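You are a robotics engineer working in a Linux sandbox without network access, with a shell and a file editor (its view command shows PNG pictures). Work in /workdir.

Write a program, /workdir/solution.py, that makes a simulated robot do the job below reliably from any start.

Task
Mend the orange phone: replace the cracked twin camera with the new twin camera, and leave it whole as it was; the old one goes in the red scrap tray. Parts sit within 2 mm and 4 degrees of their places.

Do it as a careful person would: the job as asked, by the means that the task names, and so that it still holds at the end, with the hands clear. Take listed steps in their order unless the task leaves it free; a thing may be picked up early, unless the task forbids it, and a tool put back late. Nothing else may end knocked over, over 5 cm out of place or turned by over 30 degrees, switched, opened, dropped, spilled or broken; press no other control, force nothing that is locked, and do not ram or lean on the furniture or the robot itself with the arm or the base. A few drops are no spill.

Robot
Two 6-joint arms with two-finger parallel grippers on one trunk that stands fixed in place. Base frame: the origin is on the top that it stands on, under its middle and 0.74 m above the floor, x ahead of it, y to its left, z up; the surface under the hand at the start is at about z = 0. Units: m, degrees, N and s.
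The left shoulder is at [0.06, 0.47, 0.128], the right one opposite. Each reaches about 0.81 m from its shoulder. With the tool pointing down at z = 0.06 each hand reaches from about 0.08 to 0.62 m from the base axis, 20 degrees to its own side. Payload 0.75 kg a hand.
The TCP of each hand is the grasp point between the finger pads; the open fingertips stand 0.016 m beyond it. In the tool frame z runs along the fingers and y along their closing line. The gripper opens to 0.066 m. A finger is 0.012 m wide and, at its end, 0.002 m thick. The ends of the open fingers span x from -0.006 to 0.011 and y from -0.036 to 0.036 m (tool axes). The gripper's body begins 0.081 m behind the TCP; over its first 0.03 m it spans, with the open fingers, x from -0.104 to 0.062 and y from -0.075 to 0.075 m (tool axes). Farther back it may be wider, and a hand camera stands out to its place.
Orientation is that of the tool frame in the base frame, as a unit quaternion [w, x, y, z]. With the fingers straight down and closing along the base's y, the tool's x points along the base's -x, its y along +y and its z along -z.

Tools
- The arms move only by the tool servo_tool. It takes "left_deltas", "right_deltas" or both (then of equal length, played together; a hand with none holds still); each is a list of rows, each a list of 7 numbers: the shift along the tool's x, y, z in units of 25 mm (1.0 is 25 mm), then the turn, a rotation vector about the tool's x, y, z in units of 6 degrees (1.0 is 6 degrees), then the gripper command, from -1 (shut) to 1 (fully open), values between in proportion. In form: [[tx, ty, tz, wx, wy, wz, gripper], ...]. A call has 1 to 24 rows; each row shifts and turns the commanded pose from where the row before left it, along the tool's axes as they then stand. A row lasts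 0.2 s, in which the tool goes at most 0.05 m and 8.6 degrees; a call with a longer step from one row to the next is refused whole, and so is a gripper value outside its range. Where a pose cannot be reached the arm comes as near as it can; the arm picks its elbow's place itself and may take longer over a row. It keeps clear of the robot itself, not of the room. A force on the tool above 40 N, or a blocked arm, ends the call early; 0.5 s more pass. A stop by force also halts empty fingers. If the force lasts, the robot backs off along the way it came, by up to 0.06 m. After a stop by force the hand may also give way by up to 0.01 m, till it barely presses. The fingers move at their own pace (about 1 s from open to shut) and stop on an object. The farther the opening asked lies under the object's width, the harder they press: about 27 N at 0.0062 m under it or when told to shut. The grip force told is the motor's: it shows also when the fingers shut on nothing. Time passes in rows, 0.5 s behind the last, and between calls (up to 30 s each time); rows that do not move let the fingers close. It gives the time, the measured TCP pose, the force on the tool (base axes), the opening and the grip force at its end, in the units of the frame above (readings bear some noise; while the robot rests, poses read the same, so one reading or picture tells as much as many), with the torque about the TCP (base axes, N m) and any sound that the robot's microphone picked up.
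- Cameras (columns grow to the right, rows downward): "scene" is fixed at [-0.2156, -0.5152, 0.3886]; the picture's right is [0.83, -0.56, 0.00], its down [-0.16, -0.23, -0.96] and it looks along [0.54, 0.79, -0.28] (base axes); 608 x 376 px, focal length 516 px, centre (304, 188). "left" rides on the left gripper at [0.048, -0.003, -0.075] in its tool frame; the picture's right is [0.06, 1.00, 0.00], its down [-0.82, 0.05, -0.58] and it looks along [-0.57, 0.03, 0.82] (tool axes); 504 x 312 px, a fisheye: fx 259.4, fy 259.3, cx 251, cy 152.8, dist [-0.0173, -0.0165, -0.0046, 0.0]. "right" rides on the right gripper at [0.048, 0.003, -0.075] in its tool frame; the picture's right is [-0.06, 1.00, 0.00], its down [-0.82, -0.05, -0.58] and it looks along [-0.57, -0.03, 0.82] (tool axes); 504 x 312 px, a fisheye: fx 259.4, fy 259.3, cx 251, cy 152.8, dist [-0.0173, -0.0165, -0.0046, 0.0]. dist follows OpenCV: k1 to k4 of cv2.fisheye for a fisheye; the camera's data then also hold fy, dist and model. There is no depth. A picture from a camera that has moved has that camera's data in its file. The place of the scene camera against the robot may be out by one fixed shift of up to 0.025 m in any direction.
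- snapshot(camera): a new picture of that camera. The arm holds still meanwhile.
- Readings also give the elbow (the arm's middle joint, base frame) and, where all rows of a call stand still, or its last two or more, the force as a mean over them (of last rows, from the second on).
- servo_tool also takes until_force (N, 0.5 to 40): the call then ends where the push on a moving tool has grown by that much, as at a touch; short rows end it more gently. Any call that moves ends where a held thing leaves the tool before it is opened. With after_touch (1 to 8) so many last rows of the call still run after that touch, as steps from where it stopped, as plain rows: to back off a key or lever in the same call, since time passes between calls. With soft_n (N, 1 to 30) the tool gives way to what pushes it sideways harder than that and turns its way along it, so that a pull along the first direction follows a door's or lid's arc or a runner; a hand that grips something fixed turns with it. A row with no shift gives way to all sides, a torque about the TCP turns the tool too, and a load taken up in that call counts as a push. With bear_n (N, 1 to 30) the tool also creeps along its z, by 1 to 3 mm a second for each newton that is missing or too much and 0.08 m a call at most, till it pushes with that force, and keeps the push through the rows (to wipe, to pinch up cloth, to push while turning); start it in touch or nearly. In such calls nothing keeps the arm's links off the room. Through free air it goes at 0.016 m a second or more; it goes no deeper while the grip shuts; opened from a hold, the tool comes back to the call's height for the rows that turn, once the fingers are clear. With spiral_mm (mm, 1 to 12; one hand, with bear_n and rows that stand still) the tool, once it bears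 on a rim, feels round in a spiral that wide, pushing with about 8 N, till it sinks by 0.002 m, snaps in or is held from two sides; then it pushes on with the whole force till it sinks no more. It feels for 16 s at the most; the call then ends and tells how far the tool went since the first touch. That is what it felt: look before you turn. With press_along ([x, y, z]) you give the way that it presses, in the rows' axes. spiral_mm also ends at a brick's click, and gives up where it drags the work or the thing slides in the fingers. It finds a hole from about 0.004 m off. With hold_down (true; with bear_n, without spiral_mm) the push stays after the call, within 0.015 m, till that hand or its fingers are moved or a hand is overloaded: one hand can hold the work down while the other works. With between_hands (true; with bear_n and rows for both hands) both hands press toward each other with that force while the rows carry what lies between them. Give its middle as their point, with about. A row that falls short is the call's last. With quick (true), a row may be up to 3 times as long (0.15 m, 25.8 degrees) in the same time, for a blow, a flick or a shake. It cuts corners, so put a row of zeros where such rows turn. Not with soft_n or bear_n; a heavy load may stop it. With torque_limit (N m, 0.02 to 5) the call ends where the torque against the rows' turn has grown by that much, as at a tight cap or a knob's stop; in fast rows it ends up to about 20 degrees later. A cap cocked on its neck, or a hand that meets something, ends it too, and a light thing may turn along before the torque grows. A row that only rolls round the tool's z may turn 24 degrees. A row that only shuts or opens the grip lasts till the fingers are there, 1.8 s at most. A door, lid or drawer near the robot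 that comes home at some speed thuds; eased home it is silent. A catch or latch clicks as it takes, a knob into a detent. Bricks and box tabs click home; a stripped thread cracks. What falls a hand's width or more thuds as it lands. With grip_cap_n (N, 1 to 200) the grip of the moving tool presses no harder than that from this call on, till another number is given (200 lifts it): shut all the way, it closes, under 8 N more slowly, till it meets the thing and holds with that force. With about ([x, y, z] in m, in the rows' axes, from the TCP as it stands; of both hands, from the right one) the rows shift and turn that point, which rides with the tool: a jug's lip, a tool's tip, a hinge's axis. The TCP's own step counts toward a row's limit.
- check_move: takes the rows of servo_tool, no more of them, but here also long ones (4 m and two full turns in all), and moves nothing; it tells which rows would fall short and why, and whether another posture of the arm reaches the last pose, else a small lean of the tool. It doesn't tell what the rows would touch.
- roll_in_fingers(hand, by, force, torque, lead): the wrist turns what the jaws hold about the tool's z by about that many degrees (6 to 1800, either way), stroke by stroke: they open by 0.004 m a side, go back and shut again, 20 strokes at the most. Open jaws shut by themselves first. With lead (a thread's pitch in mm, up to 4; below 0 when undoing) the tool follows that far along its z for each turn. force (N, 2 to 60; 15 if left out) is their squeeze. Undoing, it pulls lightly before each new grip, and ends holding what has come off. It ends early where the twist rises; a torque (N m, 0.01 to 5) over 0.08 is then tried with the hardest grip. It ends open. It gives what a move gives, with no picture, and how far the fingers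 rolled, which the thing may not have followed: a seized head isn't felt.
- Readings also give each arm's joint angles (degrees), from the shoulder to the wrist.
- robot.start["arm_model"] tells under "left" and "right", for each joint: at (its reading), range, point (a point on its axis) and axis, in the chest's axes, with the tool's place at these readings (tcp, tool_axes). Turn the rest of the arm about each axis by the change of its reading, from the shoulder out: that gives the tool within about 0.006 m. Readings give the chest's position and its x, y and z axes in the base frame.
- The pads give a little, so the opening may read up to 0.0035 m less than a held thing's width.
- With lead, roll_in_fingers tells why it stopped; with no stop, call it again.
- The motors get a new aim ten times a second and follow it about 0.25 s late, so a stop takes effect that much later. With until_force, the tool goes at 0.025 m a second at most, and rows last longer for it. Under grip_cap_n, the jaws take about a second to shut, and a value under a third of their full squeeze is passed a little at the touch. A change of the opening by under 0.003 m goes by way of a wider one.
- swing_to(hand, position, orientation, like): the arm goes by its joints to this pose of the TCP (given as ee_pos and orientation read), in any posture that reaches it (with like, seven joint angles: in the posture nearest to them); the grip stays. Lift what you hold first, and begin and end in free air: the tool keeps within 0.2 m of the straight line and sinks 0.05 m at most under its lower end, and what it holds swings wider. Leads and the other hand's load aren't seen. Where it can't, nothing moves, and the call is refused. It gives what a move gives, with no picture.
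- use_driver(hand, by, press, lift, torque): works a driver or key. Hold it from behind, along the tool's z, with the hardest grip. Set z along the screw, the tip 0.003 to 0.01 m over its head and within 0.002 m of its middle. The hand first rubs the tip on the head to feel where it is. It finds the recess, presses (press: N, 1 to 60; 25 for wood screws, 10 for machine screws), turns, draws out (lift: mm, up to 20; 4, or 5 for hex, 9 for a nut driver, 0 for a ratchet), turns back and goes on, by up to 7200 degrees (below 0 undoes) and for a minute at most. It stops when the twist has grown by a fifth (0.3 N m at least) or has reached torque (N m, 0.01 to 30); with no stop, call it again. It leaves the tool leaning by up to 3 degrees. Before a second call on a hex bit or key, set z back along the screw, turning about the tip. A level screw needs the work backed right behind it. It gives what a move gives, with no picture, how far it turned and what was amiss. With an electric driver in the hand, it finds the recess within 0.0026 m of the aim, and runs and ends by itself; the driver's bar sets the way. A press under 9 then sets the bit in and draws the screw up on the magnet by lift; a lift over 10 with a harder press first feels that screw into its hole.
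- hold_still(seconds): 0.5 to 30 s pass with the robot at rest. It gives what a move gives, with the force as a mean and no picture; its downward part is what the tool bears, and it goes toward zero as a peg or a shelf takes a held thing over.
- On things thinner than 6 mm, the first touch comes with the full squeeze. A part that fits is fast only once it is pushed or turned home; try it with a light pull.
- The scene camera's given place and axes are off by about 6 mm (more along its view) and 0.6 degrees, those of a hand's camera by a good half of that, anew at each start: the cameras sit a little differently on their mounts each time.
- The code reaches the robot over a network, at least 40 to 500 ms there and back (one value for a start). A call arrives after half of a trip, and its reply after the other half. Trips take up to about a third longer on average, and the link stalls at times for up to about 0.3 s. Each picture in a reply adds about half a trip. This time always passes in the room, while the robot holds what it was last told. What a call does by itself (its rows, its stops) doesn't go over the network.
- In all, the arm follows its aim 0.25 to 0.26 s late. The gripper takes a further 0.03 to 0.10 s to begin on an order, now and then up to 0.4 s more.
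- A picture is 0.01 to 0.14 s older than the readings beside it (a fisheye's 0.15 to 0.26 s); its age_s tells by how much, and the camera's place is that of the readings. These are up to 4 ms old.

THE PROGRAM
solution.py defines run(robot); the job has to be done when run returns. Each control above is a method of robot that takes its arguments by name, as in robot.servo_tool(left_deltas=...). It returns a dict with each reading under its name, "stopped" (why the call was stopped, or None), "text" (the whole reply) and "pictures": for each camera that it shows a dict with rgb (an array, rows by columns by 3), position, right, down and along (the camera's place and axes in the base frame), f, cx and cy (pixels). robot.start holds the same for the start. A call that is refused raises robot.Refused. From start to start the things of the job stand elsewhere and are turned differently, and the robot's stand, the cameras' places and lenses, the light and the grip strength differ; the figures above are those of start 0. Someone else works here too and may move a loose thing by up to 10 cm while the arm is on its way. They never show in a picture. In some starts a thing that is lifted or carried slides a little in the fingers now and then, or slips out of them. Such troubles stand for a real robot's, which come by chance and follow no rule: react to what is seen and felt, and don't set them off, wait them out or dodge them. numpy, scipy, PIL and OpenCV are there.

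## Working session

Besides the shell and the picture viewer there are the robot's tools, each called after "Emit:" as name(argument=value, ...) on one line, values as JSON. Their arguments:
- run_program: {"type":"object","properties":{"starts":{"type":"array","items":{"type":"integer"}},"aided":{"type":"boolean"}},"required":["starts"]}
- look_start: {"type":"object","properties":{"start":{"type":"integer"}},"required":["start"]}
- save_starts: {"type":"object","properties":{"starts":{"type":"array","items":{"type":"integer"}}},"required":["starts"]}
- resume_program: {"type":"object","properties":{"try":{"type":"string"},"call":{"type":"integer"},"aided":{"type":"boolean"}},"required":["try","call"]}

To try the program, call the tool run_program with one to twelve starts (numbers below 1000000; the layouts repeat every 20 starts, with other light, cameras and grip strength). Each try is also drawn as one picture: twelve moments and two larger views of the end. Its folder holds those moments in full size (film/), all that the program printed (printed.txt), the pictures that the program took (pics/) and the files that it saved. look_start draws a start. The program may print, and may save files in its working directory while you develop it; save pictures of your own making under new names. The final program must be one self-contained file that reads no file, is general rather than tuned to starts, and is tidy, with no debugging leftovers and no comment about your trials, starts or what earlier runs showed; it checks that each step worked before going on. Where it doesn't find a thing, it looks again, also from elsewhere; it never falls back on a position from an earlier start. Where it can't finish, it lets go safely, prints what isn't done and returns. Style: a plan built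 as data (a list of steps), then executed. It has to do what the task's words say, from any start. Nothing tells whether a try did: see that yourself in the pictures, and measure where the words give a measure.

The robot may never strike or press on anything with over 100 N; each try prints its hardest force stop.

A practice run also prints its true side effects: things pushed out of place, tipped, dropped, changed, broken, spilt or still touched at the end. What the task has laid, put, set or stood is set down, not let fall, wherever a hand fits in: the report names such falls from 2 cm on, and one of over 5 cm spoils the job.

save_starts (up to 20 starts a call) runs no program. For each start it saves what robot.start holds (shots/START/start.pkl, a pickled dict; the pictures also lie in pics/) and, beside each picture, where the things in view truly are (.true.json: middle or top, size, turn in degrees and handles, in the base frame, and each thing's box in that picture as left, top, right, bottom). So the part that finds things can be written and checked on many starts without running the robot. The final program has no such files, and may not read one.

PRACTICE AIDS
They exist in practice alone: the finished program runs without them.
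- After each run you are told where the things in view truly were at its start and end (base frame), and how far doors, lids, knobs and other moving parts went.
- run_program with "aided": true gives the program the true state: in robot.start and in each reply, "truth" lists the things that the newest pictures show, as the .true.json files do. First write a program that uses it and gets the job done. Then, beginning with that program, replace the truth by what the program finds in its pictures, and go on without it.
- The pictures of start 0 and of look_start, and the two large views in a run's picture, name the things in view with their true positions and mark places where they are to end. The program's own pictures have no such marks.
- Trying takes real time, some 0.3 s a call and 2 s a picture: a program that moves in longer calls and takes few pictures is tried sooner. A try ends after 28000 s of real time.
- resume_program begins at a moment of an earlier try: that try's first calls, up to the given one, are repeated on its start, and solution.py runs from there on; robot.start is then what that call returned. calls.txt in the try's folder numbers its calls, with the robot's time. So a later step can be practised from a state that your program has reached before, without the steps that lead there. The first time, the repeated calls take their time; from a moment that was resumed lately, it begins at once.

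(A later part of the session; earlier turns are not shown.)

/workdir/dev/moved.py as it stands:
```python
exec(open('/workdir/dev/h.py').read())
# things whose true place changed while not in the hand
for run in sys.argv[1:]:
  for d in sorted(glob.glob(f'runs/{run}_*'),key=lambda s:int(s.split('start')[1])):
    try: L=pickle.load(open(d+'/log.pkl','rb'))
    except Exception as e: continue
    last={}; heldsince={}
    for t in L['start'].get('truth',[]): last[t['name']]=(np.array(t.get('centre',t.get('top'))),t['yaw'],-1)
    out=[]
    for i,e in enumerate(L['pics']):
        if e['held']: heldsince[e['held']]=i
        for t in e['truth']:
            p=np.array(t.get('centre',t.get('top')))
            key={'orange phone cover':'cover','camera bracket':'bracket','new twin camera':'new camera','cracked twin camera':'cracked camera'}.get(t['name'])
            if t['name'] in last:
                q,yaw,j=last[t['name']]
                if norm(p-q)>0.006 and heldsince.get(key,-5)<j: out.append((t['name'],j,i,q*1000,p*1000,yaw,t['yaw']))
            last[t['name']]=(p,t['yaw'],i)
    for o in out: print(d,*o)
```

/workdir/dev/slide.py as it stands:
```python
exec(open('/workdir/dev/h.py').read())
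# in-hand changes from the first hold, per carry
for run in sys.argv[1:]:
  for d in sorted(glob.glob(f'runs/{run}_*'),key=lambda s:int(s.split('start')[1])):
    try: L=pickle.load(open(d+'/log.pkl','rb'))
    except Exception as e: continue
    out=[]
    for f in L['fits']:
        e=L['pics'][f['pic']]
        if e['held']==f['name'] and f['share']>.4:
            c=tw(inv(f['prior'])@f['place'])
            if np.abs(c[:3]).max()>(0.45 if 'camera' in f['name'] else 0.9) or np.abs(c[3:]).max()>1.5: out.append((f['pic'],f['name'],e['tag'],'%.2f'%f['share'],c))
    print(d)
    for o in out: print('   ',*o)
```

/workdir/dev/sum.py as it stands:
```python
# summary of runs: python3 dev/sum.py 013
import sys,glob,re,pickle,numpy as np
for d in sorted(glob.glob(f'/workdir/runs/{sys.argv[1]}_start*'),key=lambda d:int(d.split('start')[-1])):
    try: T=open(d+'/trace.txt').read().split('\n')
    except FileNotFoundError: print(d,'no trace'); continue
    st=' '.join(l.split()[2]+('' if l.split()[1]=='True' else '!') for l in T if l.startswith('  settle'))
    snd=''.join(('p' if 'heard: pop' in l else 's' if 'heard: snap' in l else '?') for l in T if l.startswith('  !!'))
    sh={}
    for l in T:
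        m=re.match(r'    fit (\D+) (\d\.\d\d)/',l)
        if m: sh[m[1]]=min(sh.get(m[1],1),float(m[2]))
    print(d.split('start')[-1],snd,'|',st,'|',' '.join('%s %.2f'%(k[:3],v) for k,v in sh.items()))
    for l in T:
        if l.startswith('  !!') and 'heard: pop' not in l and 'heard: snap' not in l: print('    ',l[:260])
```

Emit:
run_program(starts=[21,22,23,24,25,26,28,29,31,32], aided=true)

```text
start 21: the program ran to its end; ended at 255 s after 159 calls; force stops 0; side effects: none; picture: runs/017_start21/film.png
truly, at the start (base frame, m): new twin camera middle [0.18, 0.142, 0.019], turned -86.0 degrees; orange phone cover middle [0.35, 0.1, 0.031], turned -90.0 degrees; cracked twin camera middle [0.397, 0.1, 0.022], turned -90.0 degrees; scrap top [0.31, -0.055, 0.004], turned -90.0 degrees; red scrap tray middle [0.31, -0.055, 0.011], turned -90.0 degrees; camera leaflet middle [0.554, 0.094, 0.133], turned -93.0 degrees; camera rest middle [0.18, 0.142, 0.008], turned -86.0 degrees; front shell middle [0.395, -0.288, 0.019], turned -90.0 degrees; rubber keypad middle [0.27, -0.288, 0.017], turned -90.0 degrees; front parts board middle [0.35, -0.335, 0.008], turned -90.0 degrees; logic board middle [0.395, -0.382, 0.017], turned -90.0 degrees; small display middle [0.27, -0.382, 0.017], turned -90.0 degrees
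truly, at the end (base frame, m): new twin camera middle [0.397, 0.1, 0.022], turned -90.0 degrees; camera bracket middle [0.397, 0.1, 0.024], turned -90.0 degrees; orange phone cover middle [0.35, 0.1, 0.031], turned -90.0 degrees; cracked twin camera middle [0.303, -0.038, 0.008], turned -90.0 degrees; scrap top [0.31, -0.055, 0.004], turned -90.0 degrees; camera rest middle [0.18, 0.142, 0.008], turned -86.0 degrees; small display middle [0.27, -0.382, 0.017], turned -90.0 degrees; logic board middle [0.395, -0.382, 0.017], turned -90.0 degrees; front parts board middle [0.35, -0.335, 0.008], turned -90.0 degrees; rubber keypad middle [0.27, -0.288, 0.017], turned -90.0 degrees; front shell middle [0.395, -0.288, 0.019], turned -90.0 degrees; camera leaflet middle [0.554, 0.094, 0.133], turned -93.0 degrees; red scrap tray middle [0.31, -0.055, 0.011], turned -90.0 degrees; keypad phone leaflet middle [0.609, -0.52, 0.133], turned -90.0 degrees; slim battery middle [0.27, -0.647, 0.018], turned -90.0 degrees; rear parts board middle [0.35, -0.705, 0.008], turned -90.0 degrees
pics 53 calls 105 time 255.2

start 22: the program ran to its end; ended at 249 s after 195 calls; force stops 0; side effects: none; picture: runs/017_start22/film.png
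truly, at the start (base frame, m): new twin camera middle [0.374, 0.226, 0.019], turned -118.0 degrees; orange phone cover middle [0.35, 0.1, 0.031], turned -90.0 degrees; cracked twin camera middle [0.397, 0.1, 0.022], turned -90.0 degrees; scrap top [0.31, -0.055, 0.004], turned -90.0 degrees; red scrap tray middle [0.31, -0.055, 0.011], turned -90.0 degrees; front shell middle [0.395, -0.288, 0.019], turned -90.0 degrees; rubber keypad middle [0.27, -0.288, 0.017], turned -90.0 degrees; camera leaflet middle [0.596, 0.084, 0.133], turned -97.0 degrees; camera rest middle [0.374, 0.226, 0.008], turned -118.0 degrees; front parts board middle [0.35, -0.335, 0.008], turned -90.0 degrees; logic board middle [0.395, -0.382, 0.017], turned -90.0 degrees; small display middle [0.27, -0.382, 0.017], turned -90.0 degrees
truly, at the end (base frame, m): new twin camera middle [0.397, 0.1, 0.022], turned -90.0 degrees; camera bracket middle [0.397, 0.1, 0.024], turned -90.0 degrees; orange phone cover middle [0.35, 0.1, 0.031], turned -90.0 degrees; cracked twin camera middle [0.303, -0.039, 0.008], turned -90.0 degrees; scrap top [0.31, -0.055, 0.004], turned -90.0 degrees; camera rest middle [0.374, 0.226, 0.008], turned -118.0 degrees; small display middle [0.27, -0.382, 0.017], turned -90.0 degrees; logic board middle [0.395, -0.382, 0.017], turned -90.0 degrees; front parts board middle [0.35, -0.335, 0.008], turned -90.0 degrees; rubber keypad middle [0.27, -0.288, 0.017], turned -90.0 degrees; front shell middle [0.395, -0.288, 0.019], turned -90.0 degrees; red scrap tray middle [0.31, -0.055, 0.011], turned -90.0 degrees; keypad phone leaflet middle [0.609, -0.52, 0.133], turned -90.0 degrees; slim battery middle [0.27, -0.647, 0.018], turned -90.0 degrees; camera leaflet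 middle [0.596, 0.084, 0.133], turned -97.0 degrees; rear parts board middle [0.35, -0.705, 0.008], turned -90.0 degrees
pics 55 calls 139 time 248.5

start 23: the program ran to its end; ended at 240 s after 153 calls; force stops 0; side effects: none; picture: runs/017_start23/film.png
truly, at the start (base frame, m): new twin camera middle [0.167, 0.175, 0.019], turned -54.0 degrees; orange phone cover middle [0.35, 0.1, 0.031], turned -90.0 degrees; cracked twin camera middle [0.397, 0.1, 0.022], turned -90.0 degrees; scrap top [0.31, -0.055, 0.004], turned -90.0 degrees; red scrap tray middle [0.31, -0.055, 0.011], turned -90.0 degrees; camera rest middle [0.167, 0.175, 0.008], turned -54.0 degrees; camera leaflet middle [0.61, 0.093, 0.133], turned -92.0 degrees; rubber keypad middle [0.27, -0.288, 0.017], turned -90.0 degrees; front shell middle [0.395, -0.288, 0.019], turned -90.0 degrees; front parts board middle [0.35, -0.335, 0.008], turned -90.0 degrees; small display middle [0.27, -0.382, 0.017], turned -90.0 degrees; logic board middle [0.395, -0.382, 0.017], turned -90.0 degrees
truly, at the end (base frame, m): new twin camera middle [0.397, 0.1, 0.022], turned -90.0 degrees; camera bracket middle [0.397, 0.1, 0.024], turned -90.0 degrees; orange phone cover middle [0.35, 0.1, 0.031], turned -90.0 degrees; cracked twin camera middle [0.304, -0.038, 0.008], turned -90.0 degrees; scrap top [0.31, -0.055, 0.004], turned -90.0 degrees; camera rest middle [0.167, 0.175, 0.008], turned -54.0 degrees; small display middle [0.27, -0.382, 0.017], turned -90.0 degrees; logic board middle [0.395, -0.382, 0.017], turned -90.0 degrees; front parts board middle [0.35, -0.335, 0.008], turned -90.0 degrees; rubber keypad middle [0.27, -0.288, 0.017], turned -90.0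 degrees; front shell middle [0.395, -0.288, 0.019], turned -90.0 degrees; red scrap tray middle [0.31, -0.055, 0.011], turned -90.0 degrees; keypad phone leaflet middle [0.609, -0.52, 0.133], turned -90.0 degrees; slim battery middle [0.27, -0.647, 0.018], turned -90.0 degrees; camera leaflet middle [0.61, 0.093, 0.133], turned -92.0 degrees; rear parts board middle [0.35, -0.705, 0.008], turned -90.0 degrees
pics 51 calls 101 time 239.9

start 24: the program ran to its end; ended at 240 s after 207 calls; force stops 0; side effects: none; picture: runs/017_start24/film.png
truly, at the start (base frame, m): new twin camera middle [0.398, 0.281, 0.019], turned -72.0 degrees; orange phone cover middle [0.35, 0.1, 0.031], turned -90.0 degrees; cracked twin camera middle [0.397, 0.1, 0.022], turned -90.0 degrees; scrap top [0.31, -0.055, 0.004], turned -90.0 degrees; red scrap tray middle [0.31, -0.055, 0.011], turned -90.0 degrees; camera leaflet middle [0.597, 0.087, 0.133], turned -84.0 degrees; front shell middle [0.395, -0.288, 0.019], turned -90.0 degrees; rubber keypad middle [0.27, -0.288, 0.017], turned -90.0 degrees; camera rest middle [0.398, 0.281, 0.008], turned -72.0 degrees; front parts board middle [0.35, -0.335, 0.008], turned -90.0 degrees; logic board middle [0.395, -0.382, 0.017], turned -90.0 degrees; small display middle [0.27, -0.382, 0.017], turned -90.0 degrees
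truly, at the end (base frame, m): new twin camera middle [0.397, 0.1, 0.022], turned -90.0 degrees; camera bracket middle [0.397, 0.1, 0.024], turned -90.0 degrees; orange phone cover middle [0.35, 0.1, 0.031], turned -90.0 degrees; cracked twin camera middle [0.303, -0.042, 0.008], turned -90.0 degrees; scrap top [0.31, -0.055, 0.004], turned -90.0 degrees; small display middle [0.27, -0.382, 0.017], turned -90.0 degrees; logic board middle [0.395, -0.382, 0.017], turned -90.0 degrees; camera rest middle [0.398, 0.281, 0.008], turned -72.0 degrees; front parts board middle [0.35, -0.335, 0.008], turned -90.0 degrees; rubber keypad middle [0.27, -0.288, 0.017], turned -90.0 degrees; front shell middle [0.395, -0.288, 0.019], turned -90.0 degrees; red scrap tray middle [0.31, -0.055, 0.011], turned -90.0 degrees; keypad phone leaflet middle [0.609, -0.52, 0.133], turned -90.0 degrees; slim battery middle [0.27, -0.647, 0.018], turned -90.0 degrees; camera leaflet middle [0.597, 0.087, 0.133], turned -84.0 degrees; rear parts board middle [0.35, -0.705, 0.008], turned -90.0 degrees
pics 65 calls 141 time 240.4

start 25: the program ran to its end; ended at 207 s after 163 calls; force stops 0; side effects: none; picture: runs/017_start25/film.png
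truly, at the start (base frame, m): new twin camera middle [0.369, 0.282, 0.019], turned -71.0 degrees; orange phone cover middle [0.35, 0.1, 0.031], turned -90.0 degrees; cracked twin camera middle [0.397, 0.1, 0.022], turned -90.0 degrees; scrap top [0.31, -0.055, 0.004], turned -90.0 degrees; red scrap tray middle [0.31, -0.055, 0.011], turned -90.0 degrees; camera rest middle [0.369, 0.282, 0.008], turned -71.0 degrees; camera leaflet middle [0.572, 0.196, 0.133], turned -83.0 degrees; rubber keypad middle [0.27, -0.288, 0.017], turned -90.0 degrees; front shell middle [0.395, -0.288, 0.019], turned -90.0 degrees; front parts board middle [0.35, -0.335, 0.008], turned -90.0 degrees; small display middle [0.27, -0.382, 0.017], turned -90.0 degrees; logic board middle [0.395, -0.382, 0.017], turned -90.0 degrees
truly, at the end (base frame, m): new twin camera middle [0.397, 0.1, 0.022], turned -90.0 degrees; camera bracket middle [0.397, 0.1, 0.024], turned -90.0 degrees; orange phone cover middle [0.35, 0.1, 0.031], turned -90.0 degrees; cracked twin camera middle [0.302, -0.038, 0.008], turned -90.0 degrees; scrap top [0.31, -0.055, 0.004], turned -90.0 degrees; camera rest middle [0.369, 0.282, 0.008], turned -71.0 degrees; small display middle [0.27, -0.382, 0.017], turned -90.0 degrees; logic board middle [0.395, -0.382, 0.017], turned -90.0 degrees; front parts board middle [0.35, -0.335, 0.008], turned -90.0 degrees; rubber keypad middle [0.27, -0.288, 0.017], turned -90.0 degrees; front shell middle [0.395, -0.288, 0.019], turned -90.0 degrees; camera leaflet middle [0.572, 0.196, 0.133], turned -83.0 degrees; red scrap tray middle [0.31, -0.055, 0.011], turned -90.0 degrees; keypad phone leaflet middle [0.609, -0.52, 0.133], turned -90.0 degrees; slim battery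 middle [0.27, -0.647, 0.018], turned -90.0 degrees; rear parts board middle [0.35, -0.705, 0.008], turned -90.0 degrees
pics 53 calls 109 time 207.0

start 26: the program ran to its end; ended at 197 s after 147 calls; force stops 0; side effects: none; picture: runs/017_start26/film.png
truly, at the start (base frame, m): new twin camera middle [0.401, 0.312, 0.019], turned -77.0 degrees; orange phone cover middle [0.35, 0.2, 0.031], turned -90.0 degrees; cracked twin camera middle [0.397, 0.2, 0.022], turned -90.0 degrees; scrap top [0.31, 0.045, 0.004], turned -90.0 degrees; slim battery middle [0.27, -0.547, 0.018], turned -90.0 degrees; keypad phone leaflet middle [0.609, -0.42, 0.133], turned -90.0 degrees; rear parts board middle [0.35, -0.605, 0.008], turned -90.0 degrees; logic board middle [0.395, -0.282, 0.017], turned -90.0 degrees; small display middle [0.27, -0.282, 0.017], turned -90.0 degrees; front parts board middle [0.35, -0.235, 0.008], turned -90.0 degrees; camera rest middle [0.401, 0.312, 0.008], turned -77.0 degrees; front shell middle [0.395, -0.188, 0.019], turned -90.0 degrees; rubber keypad middle [0.27, -0.188, 0.017], turned -90.0 degrees; camera leaflet middle [0.588, 0.191, 0.133], turned -90.0 degrees
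truly, at the end (base frame, m): new twin camera middle [0.397, 0.2, 0.022], turned -90.0 degrees; camera bracket middle [0.397, 0.2, 0.024], turned -90.0 degrees; orange phone cover middle [0.35, 0.2, 0.031], turned -90.0 degrees; cracked twin camera middle [0.309, 0.042, 0.008], turned -90.0 degrees; scrap top [0.31, 0.042, 0.004], turned -90.0 degrees; red scrap tray middle [0.31, 0.042, 0.011], turned -90.0 degrees; camera rest middle [0.401, 0.312, 0.008], turned -77.0 degrees; small display middle [0.27, -0.282, 0.017], turned -90.0 degrees; logic board middle [0.395, -0.282, 0.017], turned -90.0 degrees; slim battery middle [0.27, -0.547, 0.018], turned -90.0 degrees; front parts board middle [0.35, -0.235, 0.008], turned -90.0 degrees; keypad phone leaflet middle [0.609, -0.42, 0.133], turned -90.0 degrees; rubber keypad middle [0.27, -0.188, 0.017], turned -90.0 degrees; front shell middle [0.395, -0.188, 0.019], turned -90.0 degrees; rear parts board middle [0.35, -0.605, 0.008], turned -90.0 degrees; camera leaflet middle [0.588, 0.191, 0.133], turned -90.0 degrees
pics 51 calls 95 time 196.8

start 28: the program ran to its end; ended at 228 s after 169 calls; force stops 0; side effects: none; picture: runs/017_start28/film.png
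truly, at the start (base frame, m): new twin camera middle [0.28, 0.216, 0.019], turned -115.0 degrees; orange phone cover middle [0.35, 0.1, 0.031], turned -90.0 degrees; cracked twin camera middle [0.397, 0.1, 0.022], turned -90.0 degrees; scrap top [0.31, -0.055, 0.004], turned -90.0 degrees; red scrap tray middle [0.31, -0.055, 0.011], turned -90.0 degrees; front shell middle [0.395, -0.288, 0.019], turned -90.0 degrees; rubber keypad middle [0.27, -0.288, 0.017], turned -90.0 degrees; camera rest middle [0.28, 0.216, 0.008], turned -115.0 degrees; front parts board middle [0.35, -0.335, 0.008], turned -90.0 degrees; camera leaflet middle [0.596, 0.125, 0.133], turned -86.0 degrees; logic board middle [0.395, -0.382, 0.017], turned -90.0 degrees; small display middle [0.27, -0.382, 0.017], turned -90.0 degrees
truly, at the end (base frame, m): new twin camera middle [0.397, 0.1, 0.022], turned -90.0 degrees; camera bracket middle [0.397, 0.1, 0.024], turned -90.0 degrees; orange phone cover middle [0.35, 0.1, 0.031], turned -90.0 degrees; cracked twin camera middle [0.305, -0.042, 0.008], turned -90.0 degrees; scrap top [0.31, -0.055, 0.004], turned -90.0 degrees; camera rest middle [0.28, 0.216, 0.008], turned -115.0 degrees; small display middle [0.27, -0.382, 0.017], turned -90.0 degrees; logic board middle [0.395, -0.382, 0.017], turned -90.0 degrees; front parts board middle [0.35, -0.335, 0.008], turned -90.0 degrees; rubber keypad middle [0.27, -0.288, 0.017], turned -90.0 degrees; front shell middle [0.395, -0.288, 0.019], turned -90.0 degrees; red scrap tray middle [0.31, -0.055, 0.011], turned -90.0 degrees; keypad phone leaflet middle [0.609, -0.52, 0.133], turned -90.0 degrees; slim battery middle [0.27, -0.647, 0.018], turned -90.0 degrees; camera leaflet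 middle [0.596, 0.125, 0.133], turned -86.0 degrees; rear parts board middle [0.35, -0.705, 0.008], turned -90.0 degrees
pics 58 calls 110 time 227.6

start 29: the program ran to its end; ended at 215 s after 182 calls; force stops 0; side effects: none; picture: runs/017_start29/film.png
truly, at the start (base frame, m): new twin camera middle [0.175, 0.178, 0.019], turned -81.0 degrees; orange phone cover middle [0.35, 0.1, 0.031], turned -90.0 degrees; cracked twin camera middle [0.397, 0.1, 0.022], turned -90.0 degrees; scrap top [0.31, -0.055, 0.004], turned -90.0 degrees; red scrap tray middle [0.31, -0.055, 0.011], turned -90.0 degrees; camera rest middle [0.175, 0.178, 0.008], turned -81.0 degrees; front shell middle [0.395, -0.288, 0.019], turned -90.0 degrees; rubber keypad middle [0.27, -0.288, 0.017], turned -90.0 degrees; camera leaflet middle [0.574, 0.197, 0.133], turned -89.0 degrees; front parts board middle [0.35, -0.335, 0.008], turned -90.0 degrees; logic board middle [0.395, -0.382, 0.017], turned -90.0 degrees; small display middle [0.27, -0.382, 0.017], turned -90.0 degrees
truly, at the end (base frame, m): new twin camera middle [0.397, 0.1, 0.022], turned -90.0 degrees; camera bracket middle [0.397, 0.1, 0.024], turned -90.0 degrees; orange phone cover middle [0.35, 0.1, 0.031], turned -90.0 degrees; cracked twin camera middle [0.302, -0.038, 0.008], turned -90.0 degrees; scrap top [0.31, -0.055, 0.004], turned -90.0 degrees; camera rest middle [0.175, 0.178, 0.008], turned -81.0 degrees; small display middle [0.27, -0.382, 0.017], turned -90.0 degrees; logic board middle [0.395, -0.382, 0.017], turned -90.0 degrees; front parts board middle [0.35, -0.335, 0.008], turned -90.0 degrees; rubber keypad middle [0.27, -0.288, 0.017], turned -90.0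 degrees; front shell middle [0.395, -0.288, 0.019], turned -90.0 degrees; camera leaflet middle [0.574, 0.197, 0.133], turned -89.0 degrees; red scrap tray middle [0.31, -0.055, 0.011], turned -90.0 degrees; keypad phone leaflet middle [0.609, -0.52, 0.133], turned -90.0 degrees; slim battery middle [0.27, -0.647, 0.018], turned -90.0 degrees; rear parts board middle [0.35, -0.705, 0.008], turned -90.0 degrees
pics 53 calls 128 time 215.4

start 31: the program ran to its end; ended at 204 s after 163 calls; force stops 0; side effects: none; picture: runs/017_start31/film.png
truly, at the start (base frame, m): new twin camera middle [0.17, 0.119, 0.019], turned -64.0 degrees; orange phone cover middle [0.35, 0.1, 0.031], turned -90.0 degrees; cracked twin camera middle [0.397, 0.1, 0.022], turned -90.0 degrees; scrap top [0.31, -0.055, 0.004], turned -90.0 degrees; red scrap tray middle [0.31, -0.055, 0.011], turned -90.0 degrees; front shell middle [0.395, -0.288, 0.019], turned -90.0 degrees; rubber keypad middle [0.27, -0.288, 0.017], turned -90.0 degrees; front parts board middle [0.35, -0.335, 0.008], turned -90.0 degrees; camera rest middle [0.17, 0.119, 0.008], turned -64.0 degrees; logic board middle [0.395, -0.382, 0.017], turned -90.0 degrees; small display middle [0.27, -0.382, 0.017], turned -90.0 degrees; camera leaflet middle [0.594, 0.208, 0.133], turned -82.0 degrees
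truly, at the end (base frame, m): new twin camera middle [0.397, 0.1, 0.022], turned -90.0 degrees; camera bracket middle [0.397, 0.1, 0.024], turned -90.0 degrees; orange phone cover middle [0.35, 0.1, 0.031], turned -90.0 degrees; cracked twin camera middle [0.302, -0.038, 0.008], turned -90.0 degrees; scrap top [0.31, -0.055, 0.004], turned -90.0 degrees; camera rest middle [0.17, 0.119, 0.008], turned -64.0 degrees; small display middle [0.27, -0.382, 0.017], turned -90.0 degrees; logic board middle [0.395, -0.382, 0.017], turned -90.0 degrees; front parts board middle [0.35, -0.335, 0.008], turned -90.0 degrees; rubber keypad middle [0.27, -0.288, 0.017], turned -90.0 degrees; front shell middle [0.395, -0.288, 0.019], turned -90.0 degrees; red scrap tray middle [0.31, -0.055, 0.011], turned -90.0 degrees; keypad phone leaflet middle [0.609, -0.52, 0.133], turned -90.0 degrees; camera leaflet middle [0.594, 0.208, 0.133], turned -82.0 degrees; slim battery middle [0.27, -0.647, 0.018], turned -90.0 degrees; rear parts board middle [0.35, -0.705, 0.008], turned -90.0 degrees
pics 52 calls 110 time 203.8

start 32: the program ran to its end; ended at 223 s after 154 calls; force stops 0; side effects: none; picture: runs/017_start32/film.png
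truly, at the start (base frame, m): new twin camera middle [0.288, 0.256, 0.019], turned -92.0 degrees; orange phone cover middle [0.3, 0.1, 0.031], turned -90.0 degrees; cracked twin camera middle [0.347, 0.1, 0.022], turned -90.0 degrees; scrap top [0.26, -0.055, 0.004], turned -90.0 degrees; red scrap tray middle [0.26, -0.055, 0.011], turned -90.0 degrees; camera leaflet middle [0.496, 0.037, 0.133], turned -88.0 degrees; camera rest middle [0.288, 0.256, 0.008], turned -92.0 degrees; front shell middle [0.345, -0.288, 0.019], turned -90.0 degrees; rubber keypad middle [0.22, -0.288, 0.017], turned -90.0 degrees; front parts board middle [0.3, -0.335, 0.008], turned -90.0 degrees; logic board middle [0.345, -0.382, 0.017], turned -90.0 degrees; small display middle [0.22, -0.382, 0.017], turned -90.0 degrees
truly, at the end (base frame, m): new twin camera middle [0.347, 0.1, 0.022], turned -90.0 degrees; camera bracket middle [0.347, 0.1, 0.024], turned -90.0 degrees; orange phone cover middle [0.3, 0.1, 0.031], turned -90.0 degrees; cracked twin camera middle [0.254, -0.04, 0.008], turned -90.0 degrees; scrap top [0.26, -0.057, 0.004], turned -90.0 degrees; camera rest middle [0.288, 0.256, 0.008], turned -92.0 degrees; logic board middle [0.345, -0.382, 0.017], turned -90.0 degrees; front parts board middle [0.3, -0.335, 0.008], turned -90.0 degrees; small display middle [0.22, -0.382, 0.017], turned -90.0 degrees; front shell middle [0.345, -0.288, 0.019], turned -90.0 degrees; rubber keypad middle [0.22, -0.288, 0.017], turned -90.0 degrees; keypad phone leaflet middle [0.559, -0.52, 0.133], turned -90.0 degrees; camera leaflet middle [0.496, 0.037, 0.133], turned -88.0 degrees; red scrap tray middle [0.26, -0.057, 0.011], turned -90.0 degrees; slim battery middle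 [0.22, -0.647, 0.018], turned -90.0 degrees; rear parts board middle [0.3, -0.705, 0.008], turned -90.0 degrees
pics 51 calls 102 time 222.9
```

```bash
cd /workdir; python3 dev/sum.py 017; python3 dev/slide.py 017 | grep -v "scrap.pick" | grep -B1 "^   "; python3 dev/moved.py 016 017; grep -h "mount share" runs/017*/trace.txt | tr -d '\n'; echo; grep -c seek runs/017*/trace.txt | tr '\n' ' '
```

```text
21 ppss | 2 1 0 4 0 0 0 5 3 1 1 4 1 0 2 | pho 0.74 cov 0.98 bra 0.81 cra 0.64 tra 1.00 res 0.98 new 0.60
22 ppss | 1 6 0 8 1 0 0 6 3 0 0 3 19 3 2 2 3 | pho 0.81 cov 0.93 bra 0.94 cra 0.51 tra 1.00 res 0.99 new 0.00
23 ppss | 0 2 0 2 2 4 1 1 4 1 1 1 0 1 2 | pho 0.88 cov 1.00 bra 0.87 cra 0.67 tra 1.00 res 0.98 new 0.61
24 ppss | 0 6 0 9 2 4 0 1 3 4 0 4 4 0 8 0 3 1 2 0 | pho 0.82 cov 0.97 bra 0.89 cra 0.50 tra 1.00 res 0.99 new 0.00
25 ppss | 2 1 0 2 1 3 1 3 3 1 1 2 0 2 1 5 2 | pho 0.86 cov 1.00 bra 0.95 cra 0.66 tra 1.00 res 1.00 new 0.45
26 ppss | 0 3 0 0 0 0 0 2 4 0 0 3 0 1 3 | pho 0.84 cov 0.99 bra 0.92 cra 0.54 tra 1.00 res 0.98 new 0.52
28 ppss | 0 0 0 2 0 6 0 1 1 0 1 1 5 0 0 1 2 7 0 | pho 0.80 cov 0.88 bra 0.89 cra 0.00 tra 1.00 res 0.99 new 0.45
29 ppss | 0 6 0 0 0 1 0 8 7 0 0 1 21 0 2 1 2 | pho 0.79 cov 0.98 bra 0.96 cra 0.61 tra 1.00 res 1.00 new 0.60
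31 ppss | 0 1 0 0 0 3 0 3 1 0 6 5 0 2 5 5 | pho 0.87 cov 0.99 bra 0.84 cra 0.66 tra 1.00 res 1.00 new 0.59
32 ?????????????????????????????????????????????????????????????????????????????????????????????????????? | 1 0 0 2 2 0 1 2 10 0 0 3 0 0 2 | pho 0.70 cov 0.99 bra 0.87 cra 0.70 tra 1.00 res 0.98 new 0.59
       !! survey.travel.move {'head pan, tilt': [8.6, 68.8]} head pan, tilt: [8.6, 68.8]
       !! survey.travel.move {'head pan, tilt': [8.6, 68.8]} head pan, tilt: [8.6, 68.8]
       !! survey.travel.move {'head pan, tilt': [8.6, 68.8]} head pan, tilt: [8.6, 68.8]
       !! survey.calibrate.travel.move {'head pan, tilt': [8.6, 68.8]} head pan, tilt: [8.6, 68.8]
       !! survey.calibrate.travel.move {'head pan, tilt': [8.6, 68.8]} head pan, tilt: [8.6, 68.8]
       !! lay_aside.choose_spot.travel.move {'head pan, tilt': [8.6, 68.8]} head pan, tilt: [8.6, 68.8]
       !! lay_aside.pick.approach.travel.move {'head pan, tilt': [8.6, 68.8]} head pan, tilt: [8.6, 68.8]
       !! lay_aside.pick.move {'head pan, tilt': [8.6, 68.8]} head pan, tilt: [8.6, 68.8]
       !! lay_aside.pick.settle.settle.tap {'head pan, tilt': [8.6, 68.8]} head pan, tilt: [8.6, 68.8]
       !! lay_aside.pick.move {'head pan, tilt': [8.6, 68.8]} head pan, tilt: [8.6, 68.8]
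       !! lay_aside.pick.grip {'head pan, tilt': [8.6, 68.8]} head pan, tilt: [8.6, 68.8]
       !! lay_aside.pick.dip {'head pan, tilt': [8.6, 68.8], 'heard': 'pop'} head pan, tilt: [8.6, 68.8]
       !! lay_aside.set_down.travel.move {'head pan, tilt': [8.6, 68.8]} head pan, tilt: [8.6, 68.8]
       !! lay_aside.set_down.travel.move {'head pan, tilt': [8.6, 68.8]} head pan, tilt: [8.6, 68.8]
       !! lay_aside.set_down.travel.move {'head pan, tilt': [8.6, 68.8]} head pan, tilt: [8.6, 68.8]
       !! lay_aside.set_down.dip {'head pan, tilt': [8.6, 68.8]} head pan, tilt: [8.6, 68.8]
       !! lay_aside.set_down.let_go.grip {'head pan, tilt': [8.6, 68.8]} head pan, tilt: [8.6, 68.8]
       !! lay_aside.set_down.let_go.move {'head pan, tilt': [8.6, 68.8]} head pan, tilt: [8.6, 68.8]
       !! lay_aside.locate.travel.move {'head pan, tilt': [8.6, 68.8]} head pan, tilt: [8.6, 68.8]
       !! lay_aside.choose_spot.travel.move {'head pan, tilt': [8.6, 68.8]} head pan, tilt: [8.6, 68.8]
       !! lay_aside.pick.approach.travel.move {'head pan, tilt': [8.6, 68.8]} head pan, tilt: [8.6, 68.8]
       !! lay_aside.pick.move {'head pan, tilt': [8.6, 68.8]} head pan, tilt: [8.6, 68.8]
       !! lay_aside.pick.move {'head pan, tilt': [8.6, 68.8]} head pan, tilt: [8.6, 68.8]
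       !! lay_aside.pick.settle.settle.tap {'head pan, tilt': [8.6, 68.8]} head pan, tilt: [8.6, 68.8]
       !! lay_aside.pick.settle.settle.tap {'head pan, tilt': [8.6, 68.8]} head pan, tilt: [8.6, 68.8]
       !! lay_aside.pick.grip {'head pan, tilt': [8.6, 68.8], 'heard': 'pop'} head pan, tilt: [8.6, 68.8]
       !! lay_aside.pick.dip {'head pan, tilt': [8.6, 68.8]} head pan, tilt: [8.6, 68.8]
       !! lay_aside.set_down.travel.move {'head pan, tilt': [8.6, 68.8]} head pan, tilt: [8.6, 68.8]
       !! lay_aside.set_down.travel.move {'head pan, tilt': [8.6, 68.8]} head pan, tilt: [8.6, 68.8]
       !! lay_aside.set_down.travel.move {'head pan, tilt': [8.6, 68.8]} head pan, tilt: [8.6, 68.8]
       !! lay_aside.set_down.dip {'head pan, tilt': [8.6, 68.8]} head pan, tilt: [8.6, 68.8]
       !! lay_aside.set_down.let_go.grip {'head pan, tilt': [8.6, 68.8]} head pan, tilt: [8.6, 68.8]
       !! lay_aside.set_down.let_go.move {'head pan, tilt': [8.6, 68.8]} head pan, tilt: [8.6, 68.8]
       !! lay_aside.locate.travel.move {'head pan, tilt': [8.6, 68.8]} head pan, tilt: [8.6, 68.8]
       !! scrap.pick.approach.travel.move {'head pan, tilt': [8.6, 68.8]} head pan, tilt: [8.6, 68.8]
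       !! scrap.pick.move {'head pan, tilt': [8.6, 68.8]} head pan, tilt: [8.6, 68.8]
       !! scrap.pick.settle.settle.tap {'head pan, tilt': [8.6, 68.8]} head pan, tilt: [8.6, 68.8]
       !! scrap.pick.settle.settle.tap {'head pan, tilt': [8.6, 68.8]} head pan, tilt: [8.6, 68.8]
       !! scrap.pick.move {'head pan, tilt': [8.6, 68.8]} head pan, tilt: [8.6, 68.8]
       !! scrap.pick.grip {'head pan, tilt': [8.6, 68.8]} head pan, tilt: [8.6, 68.8]
       !! scrap.pick.dip {'head pan, tilt': [8.6, 68.8]} head pan, tilt: [8.6, 68.8]
       !! scrap.approach.travel.move {'head pan, tilt': [8.6, 68.8]} head pan, tilt: [8.6, 68.8]
       !! scrap.approach.travel.move {'head pan, tilt': [8.6, 68.8]} head pan, tilt: [8.6, 68.8]
       !! scrap.set_down.travel.move {'head pan, tilt': [8.6, 68.8]} head pan, tilt: [8.6, 68.8]
       !! scrap.set_down.dip {'head pan, tilt': [8.6, 68.8]} head pan, tilt: [8.6, 68.8]
       !! scrap.set_down.let_go.grip {'head pan, tilt': [8.6, 68.8]} head pan, tilt: [8.6, 68.8]
       !! scrap.set_down.let_go.move {'head pan, tilt': [8.6, 68.8]} head pan, tilt: [8.6, 68.8]
       !! scrap.locate.travel.move {'head pan, tilt': [8.6, 68.8]} head pan, tilt: [8.6, 68.8]
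       !! seat.pick.approach.travel.move {'head pan, tilt': [8.6, 68.8]} head pan, tilt: [8.6, 68.8]
       !! seat.pick.move {'head pan, tilt': [8.6, 68.8]} head pan, tilt: [8.6, 68.8]
       !! seat.pick.settle.settle.tap {'head pan, tilt': [8.6, 68.8]} head pan, tilt: [8.6, 68.8]
       !! seat.pick.move {'head pan, tilt': [8.6, 68.8]} head pan, tilt: [8.6, 68.8]
       !! seat.pick.settle.settle.tap {'head pan, tilt': [8.6, 68.8]} head pan, tilt: [8.6, 68.8]
       !! seat.pick.settle.settle.tap {'head pan, tilt': [8.6, 68.8]} head pan, tilt: [8.6, 68.8]
       !! seat.pick.grip {'head pan, tilt': [8.6, 68.8]} head pan, tilt: [8.6, 68.8]
       !! seat.pick.dip {'head pan, tilt': [8.6, 68.8]} head pan, tilt: [8.6, 68.8]
       !! seat.approach.travel.move {'head pan, tilt': [8.6, 68.8]} head pan, tilt: [8.6, 68.8]
       !! seat.approach.travel.move {'head pan, tilt': [8.6, 68.8]} head pan, tilt: [8.6, 68.8]
       !! seat.line_up.move {'head pan, tilt': [8.6, 68.8]} head pan, tilt: [8.6, 68.8]
       !! seat.line_up.settle.settle.tap {'head pan, tilt': [8.6, 68.8]} head pan, tilt: [8.6, 68.8]
       !! seat.line_up.settle.settle.tap {'head pan, tilt': [8.6, 68.8]} head pan, tilt: [8.6, 68.8]
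       !! seat.line_up.settle.settle.tap {'head pan, tilt': [8.6, 68.8]} head pan, tilt: [8.6, 68.8]
       !! seat.line_up.settle.settle.tap {'head pan, tilt': [8.6, 68.8]} head pan, tilt: [8.6, 68.8]
       !! seat.line_up.settle.settle.tap {'head pan, tilt': [8.6, 68.8]} head pan, tilt: [8.6, 68.8]
       !! seat.line_up.settle.settle.tap {'head pan, tilt': [8.6, 68.8]} head pan, tilt: [8.6, 68.8]
       !! seat.line_up.settle.settle.tap {'head pan, tilt': [8.6, 68.8]} head pan, tilt: [8.6, 68.8]
       !! seat.line_up.settle.settle.tap {'head pan, tilt': [8.6, 68.8]} head pan, tilt: [8.6, 68.8]
       !! seat.line_up.settle.settle.tap {'head pan, tilt': [8.6, 68.8]} head pan, tilt: [8.6, 68.8]
       !! seat.line_up.settle.settle.tap {'head pan, tilt': [8.6, 68.8]} head pan, tilt: [8.6, 68.8]
       !! seat.press_home.dip {'head pan, tilt': [8.6, 68.8]} head pan, tilt: [8.6, 68.8]
       !! seat.let_go.grip {'head pan, tilt': [8.6, 68.8]} head pan, tilt: [8.6, 68.8]
       !! seat.let_go.move {'head pan, tilt': [8.6, 68.8]} head pan, tilt: [8.6, 68.8]
       !! seat.pick.approach.travel.move {'head pan, tilt': [8.6, 68.8]} head pan, tilt: [8.6, 68.8]
       !! seat.pick.approach.travel.move {'head pan, tilt': [8.6, 68.8]} head pan, tilt: [8.6, 68.8]
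       !! seat.pick.move {'head pan, tilt': [8.6, 68.8]} head pan, tilt: [8.6, 68.8]
       !! seat.pick.move {'head pan, tilt': [8.6, 68.8]} head pan, tilt: [8.6, 68.8]
       !! seat.pick.grip {'head pan, tilt': [8.6, 68.8]} head pan, tilt: [8.6, 68.8]
       !! seat.pick.dip {'head pan, tilt': [8.6, 68.8]} head pan, tilt: [8.6, 68.8]
       !! seat.approach.travel.move {'head pan, tilt': [8.6, 68.8]} head pan, tilt: [8.6, 68.8]
       !! seat.approach.travel.move {'head pan, tilt': [8.6, 68.8]} head pan, tilt: [8.6, 68.8]
       !! seat.line_up.move {'head pan, tilt': [8.6, 68.8]} head pan, tilt: [8.6, 68.8]
       !! seat.line_up.settle.settle.tap {'head pan, tilt': [8.6, 68.8]} head pan, tilt: [8.6, 68.8]
       !! seat.line_up.settle.settle.tap {'head pan, tilt': [8.6, 68.8]} head pan, tilt: [8.6, 68.8]
       !! seat.line_up.settle.settle.tap {'head pan, tilt': [8.6, 68.8]} head pan, tilt: [8.6, 68.8]
       !! seat.press_home.dip {'head pan, tilt': [8.6, 68.8], 'heard': 'snap'} head pan, tilt: [8.6, 68.8]
       !! seat.let_go.grip {'head pan, tilt': [8.6, 68.8]} head pan, tilt: [8.6, 68.8]
       !! seat.let_go.move {'head pan, tilt': [8.6, 68.8]} head pan, tilt: [8.6, 68.8]
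       !! seat.pick.approach.travel.move {'head pan, tilt': [8.6, 68.8]} head pan, tilt: [8.6, 68.8]
       !! seat.pick.approach.travel.move {'head pan, tilt': [8.6, 68.8]} head pan, tilt: [8.6, 68.8]
       !! seat.pick.move {'head pan, tilt': [8.6, 68.8]} head pan, tilt: [8.6, 68.8]
       !! seat.pick.move {'head pan, tilt': [8.6, 68.8]} head pan, tilt: [8.6, 68.8]
       !! seat.pick.grip {'head pan, tilt': [8.6, 68.8]} head pan, tilt: [8.6, 68.8]
       !! seat.pick.dip {'head pan, tilt': [8.6, 68.8]} head pan, tilt: [8.6, 68.8]
       !! seat.approach.travel.move {'head pan, tilt': [8.6, 68.8]} head pan, tilt: [8.6, 68.8]
       !! seat.approach.travel.move {'head pan, tilt': [8.6, 68.8]} head pan, tilt: [8.6, 68.8]
       !! seat.line_up.move {'head pan, tilt': [8.6, 68.8]} head pan, tilt: [8.6, 68.8]
       !! seat.line_up.settle.settle.tap {'head pan, tilt': [8.6, 68.8]} head pan, tilt: [8.6, 68.8]
       !! seat.line_up.settle.settle.tap {'head pan, tilt': [8.6, 68.8]} head pan, tilt: [8.6, 68.8]
       !! seat.press_home.dip {'head pan, tilt': [8.6, 68.8], 'heard': 'snap'} head pan, tilt: [8.6, 68.8]
       !! seat.let_go.grip {'head pan, tilt': [8.6, 68.8]} head pan, tilt: [8.6, 68.8]
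       !! seat.let_go.move {'head pan, tilt': [8.6, 68.8]} head pan, tilt: [8.6, 68.8]
       !! withdraw.travel.move {'head pan, tilt': [8.6, 68.8]} head pan, tilt: [8.6, 68.8]
runs/017_start21
    28 new camera seat.approach 0.90 [-0.11  0.02 -1.22 -0.02 -0.01  0.03]
    37 bracket seat.approach 0.82 [ 0.02 -0.01  1.94 -0.16 -6.37  0.06]
    38 bracket seat.approach 1.00 [-0.27  0.04 -1.95  0.55  6.15  0.12]
runs/017_start22
    22 cracked camera scrap.approach 1.00 [ 0.29 -0.   -1.05  0.    0.06 -0.01]
runs/017_start23
    27 new camera seat.pick 1.00 [-0.07  0.    0.61  0.01 -0.01 -0.02]
runs/017_start24
    22 cracked camera scrap.approach 0.98 [ 0.19 -0.   -1.81  0.01  0.05 -0.01]
    27 new camera seat.pick 0.96 [ 0.2  -0.    0.77  0.01  0.03 -0.02]
    47 bracket seat.pick 1.00 [-0.6   1.2   0.97  0.55 -0.32  0.01]
--
runs/017_start26
    22 cracked camera scrap.approach 1.00 [ 0.17  0.   -0.84 -0.02  0.03  0.04]
runs/017_start28
    22 cracked camera scrap.approach 1.00 [ 0.54 -0.    0.55 -0.01  0.08  0.02]
    37 bracket seat.approach 0.89 [-0.23  0.07 -2.46  0.03  0.44  0.05]
    40 bracket seat.press_home.measure 0.93 [-0.15  0.08  0.28 -0.44  1.96 -0.09]
runs/017_start29
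    22 cracked camera scrap.approach 0.97 [ 0.36  0.   -1.21 -0.01  0.06  0.01]
    mount share 0.98    mount share 0.99    mount share 0.99    mount share 0.98    mount share 0.98    mount share 0.99    mount share 0.97    mount share 0.92    mount share 0.97    mount share 0.96
runs/017_start21/trace.txt:0 runs/017_start22/trace.txt:0 runs/017_start23/trace.txt:0 runs/017_start24/trace.txt:0 runs/017_start25/trace.txt:0 runs/017_start26/trace.txt:0 runs/017_start28/trace.txt:0 runs/017_start29/trace.txt:0 runs/017_start31/trace.txt:0 runs/017_start32/trace.txt:0 
```

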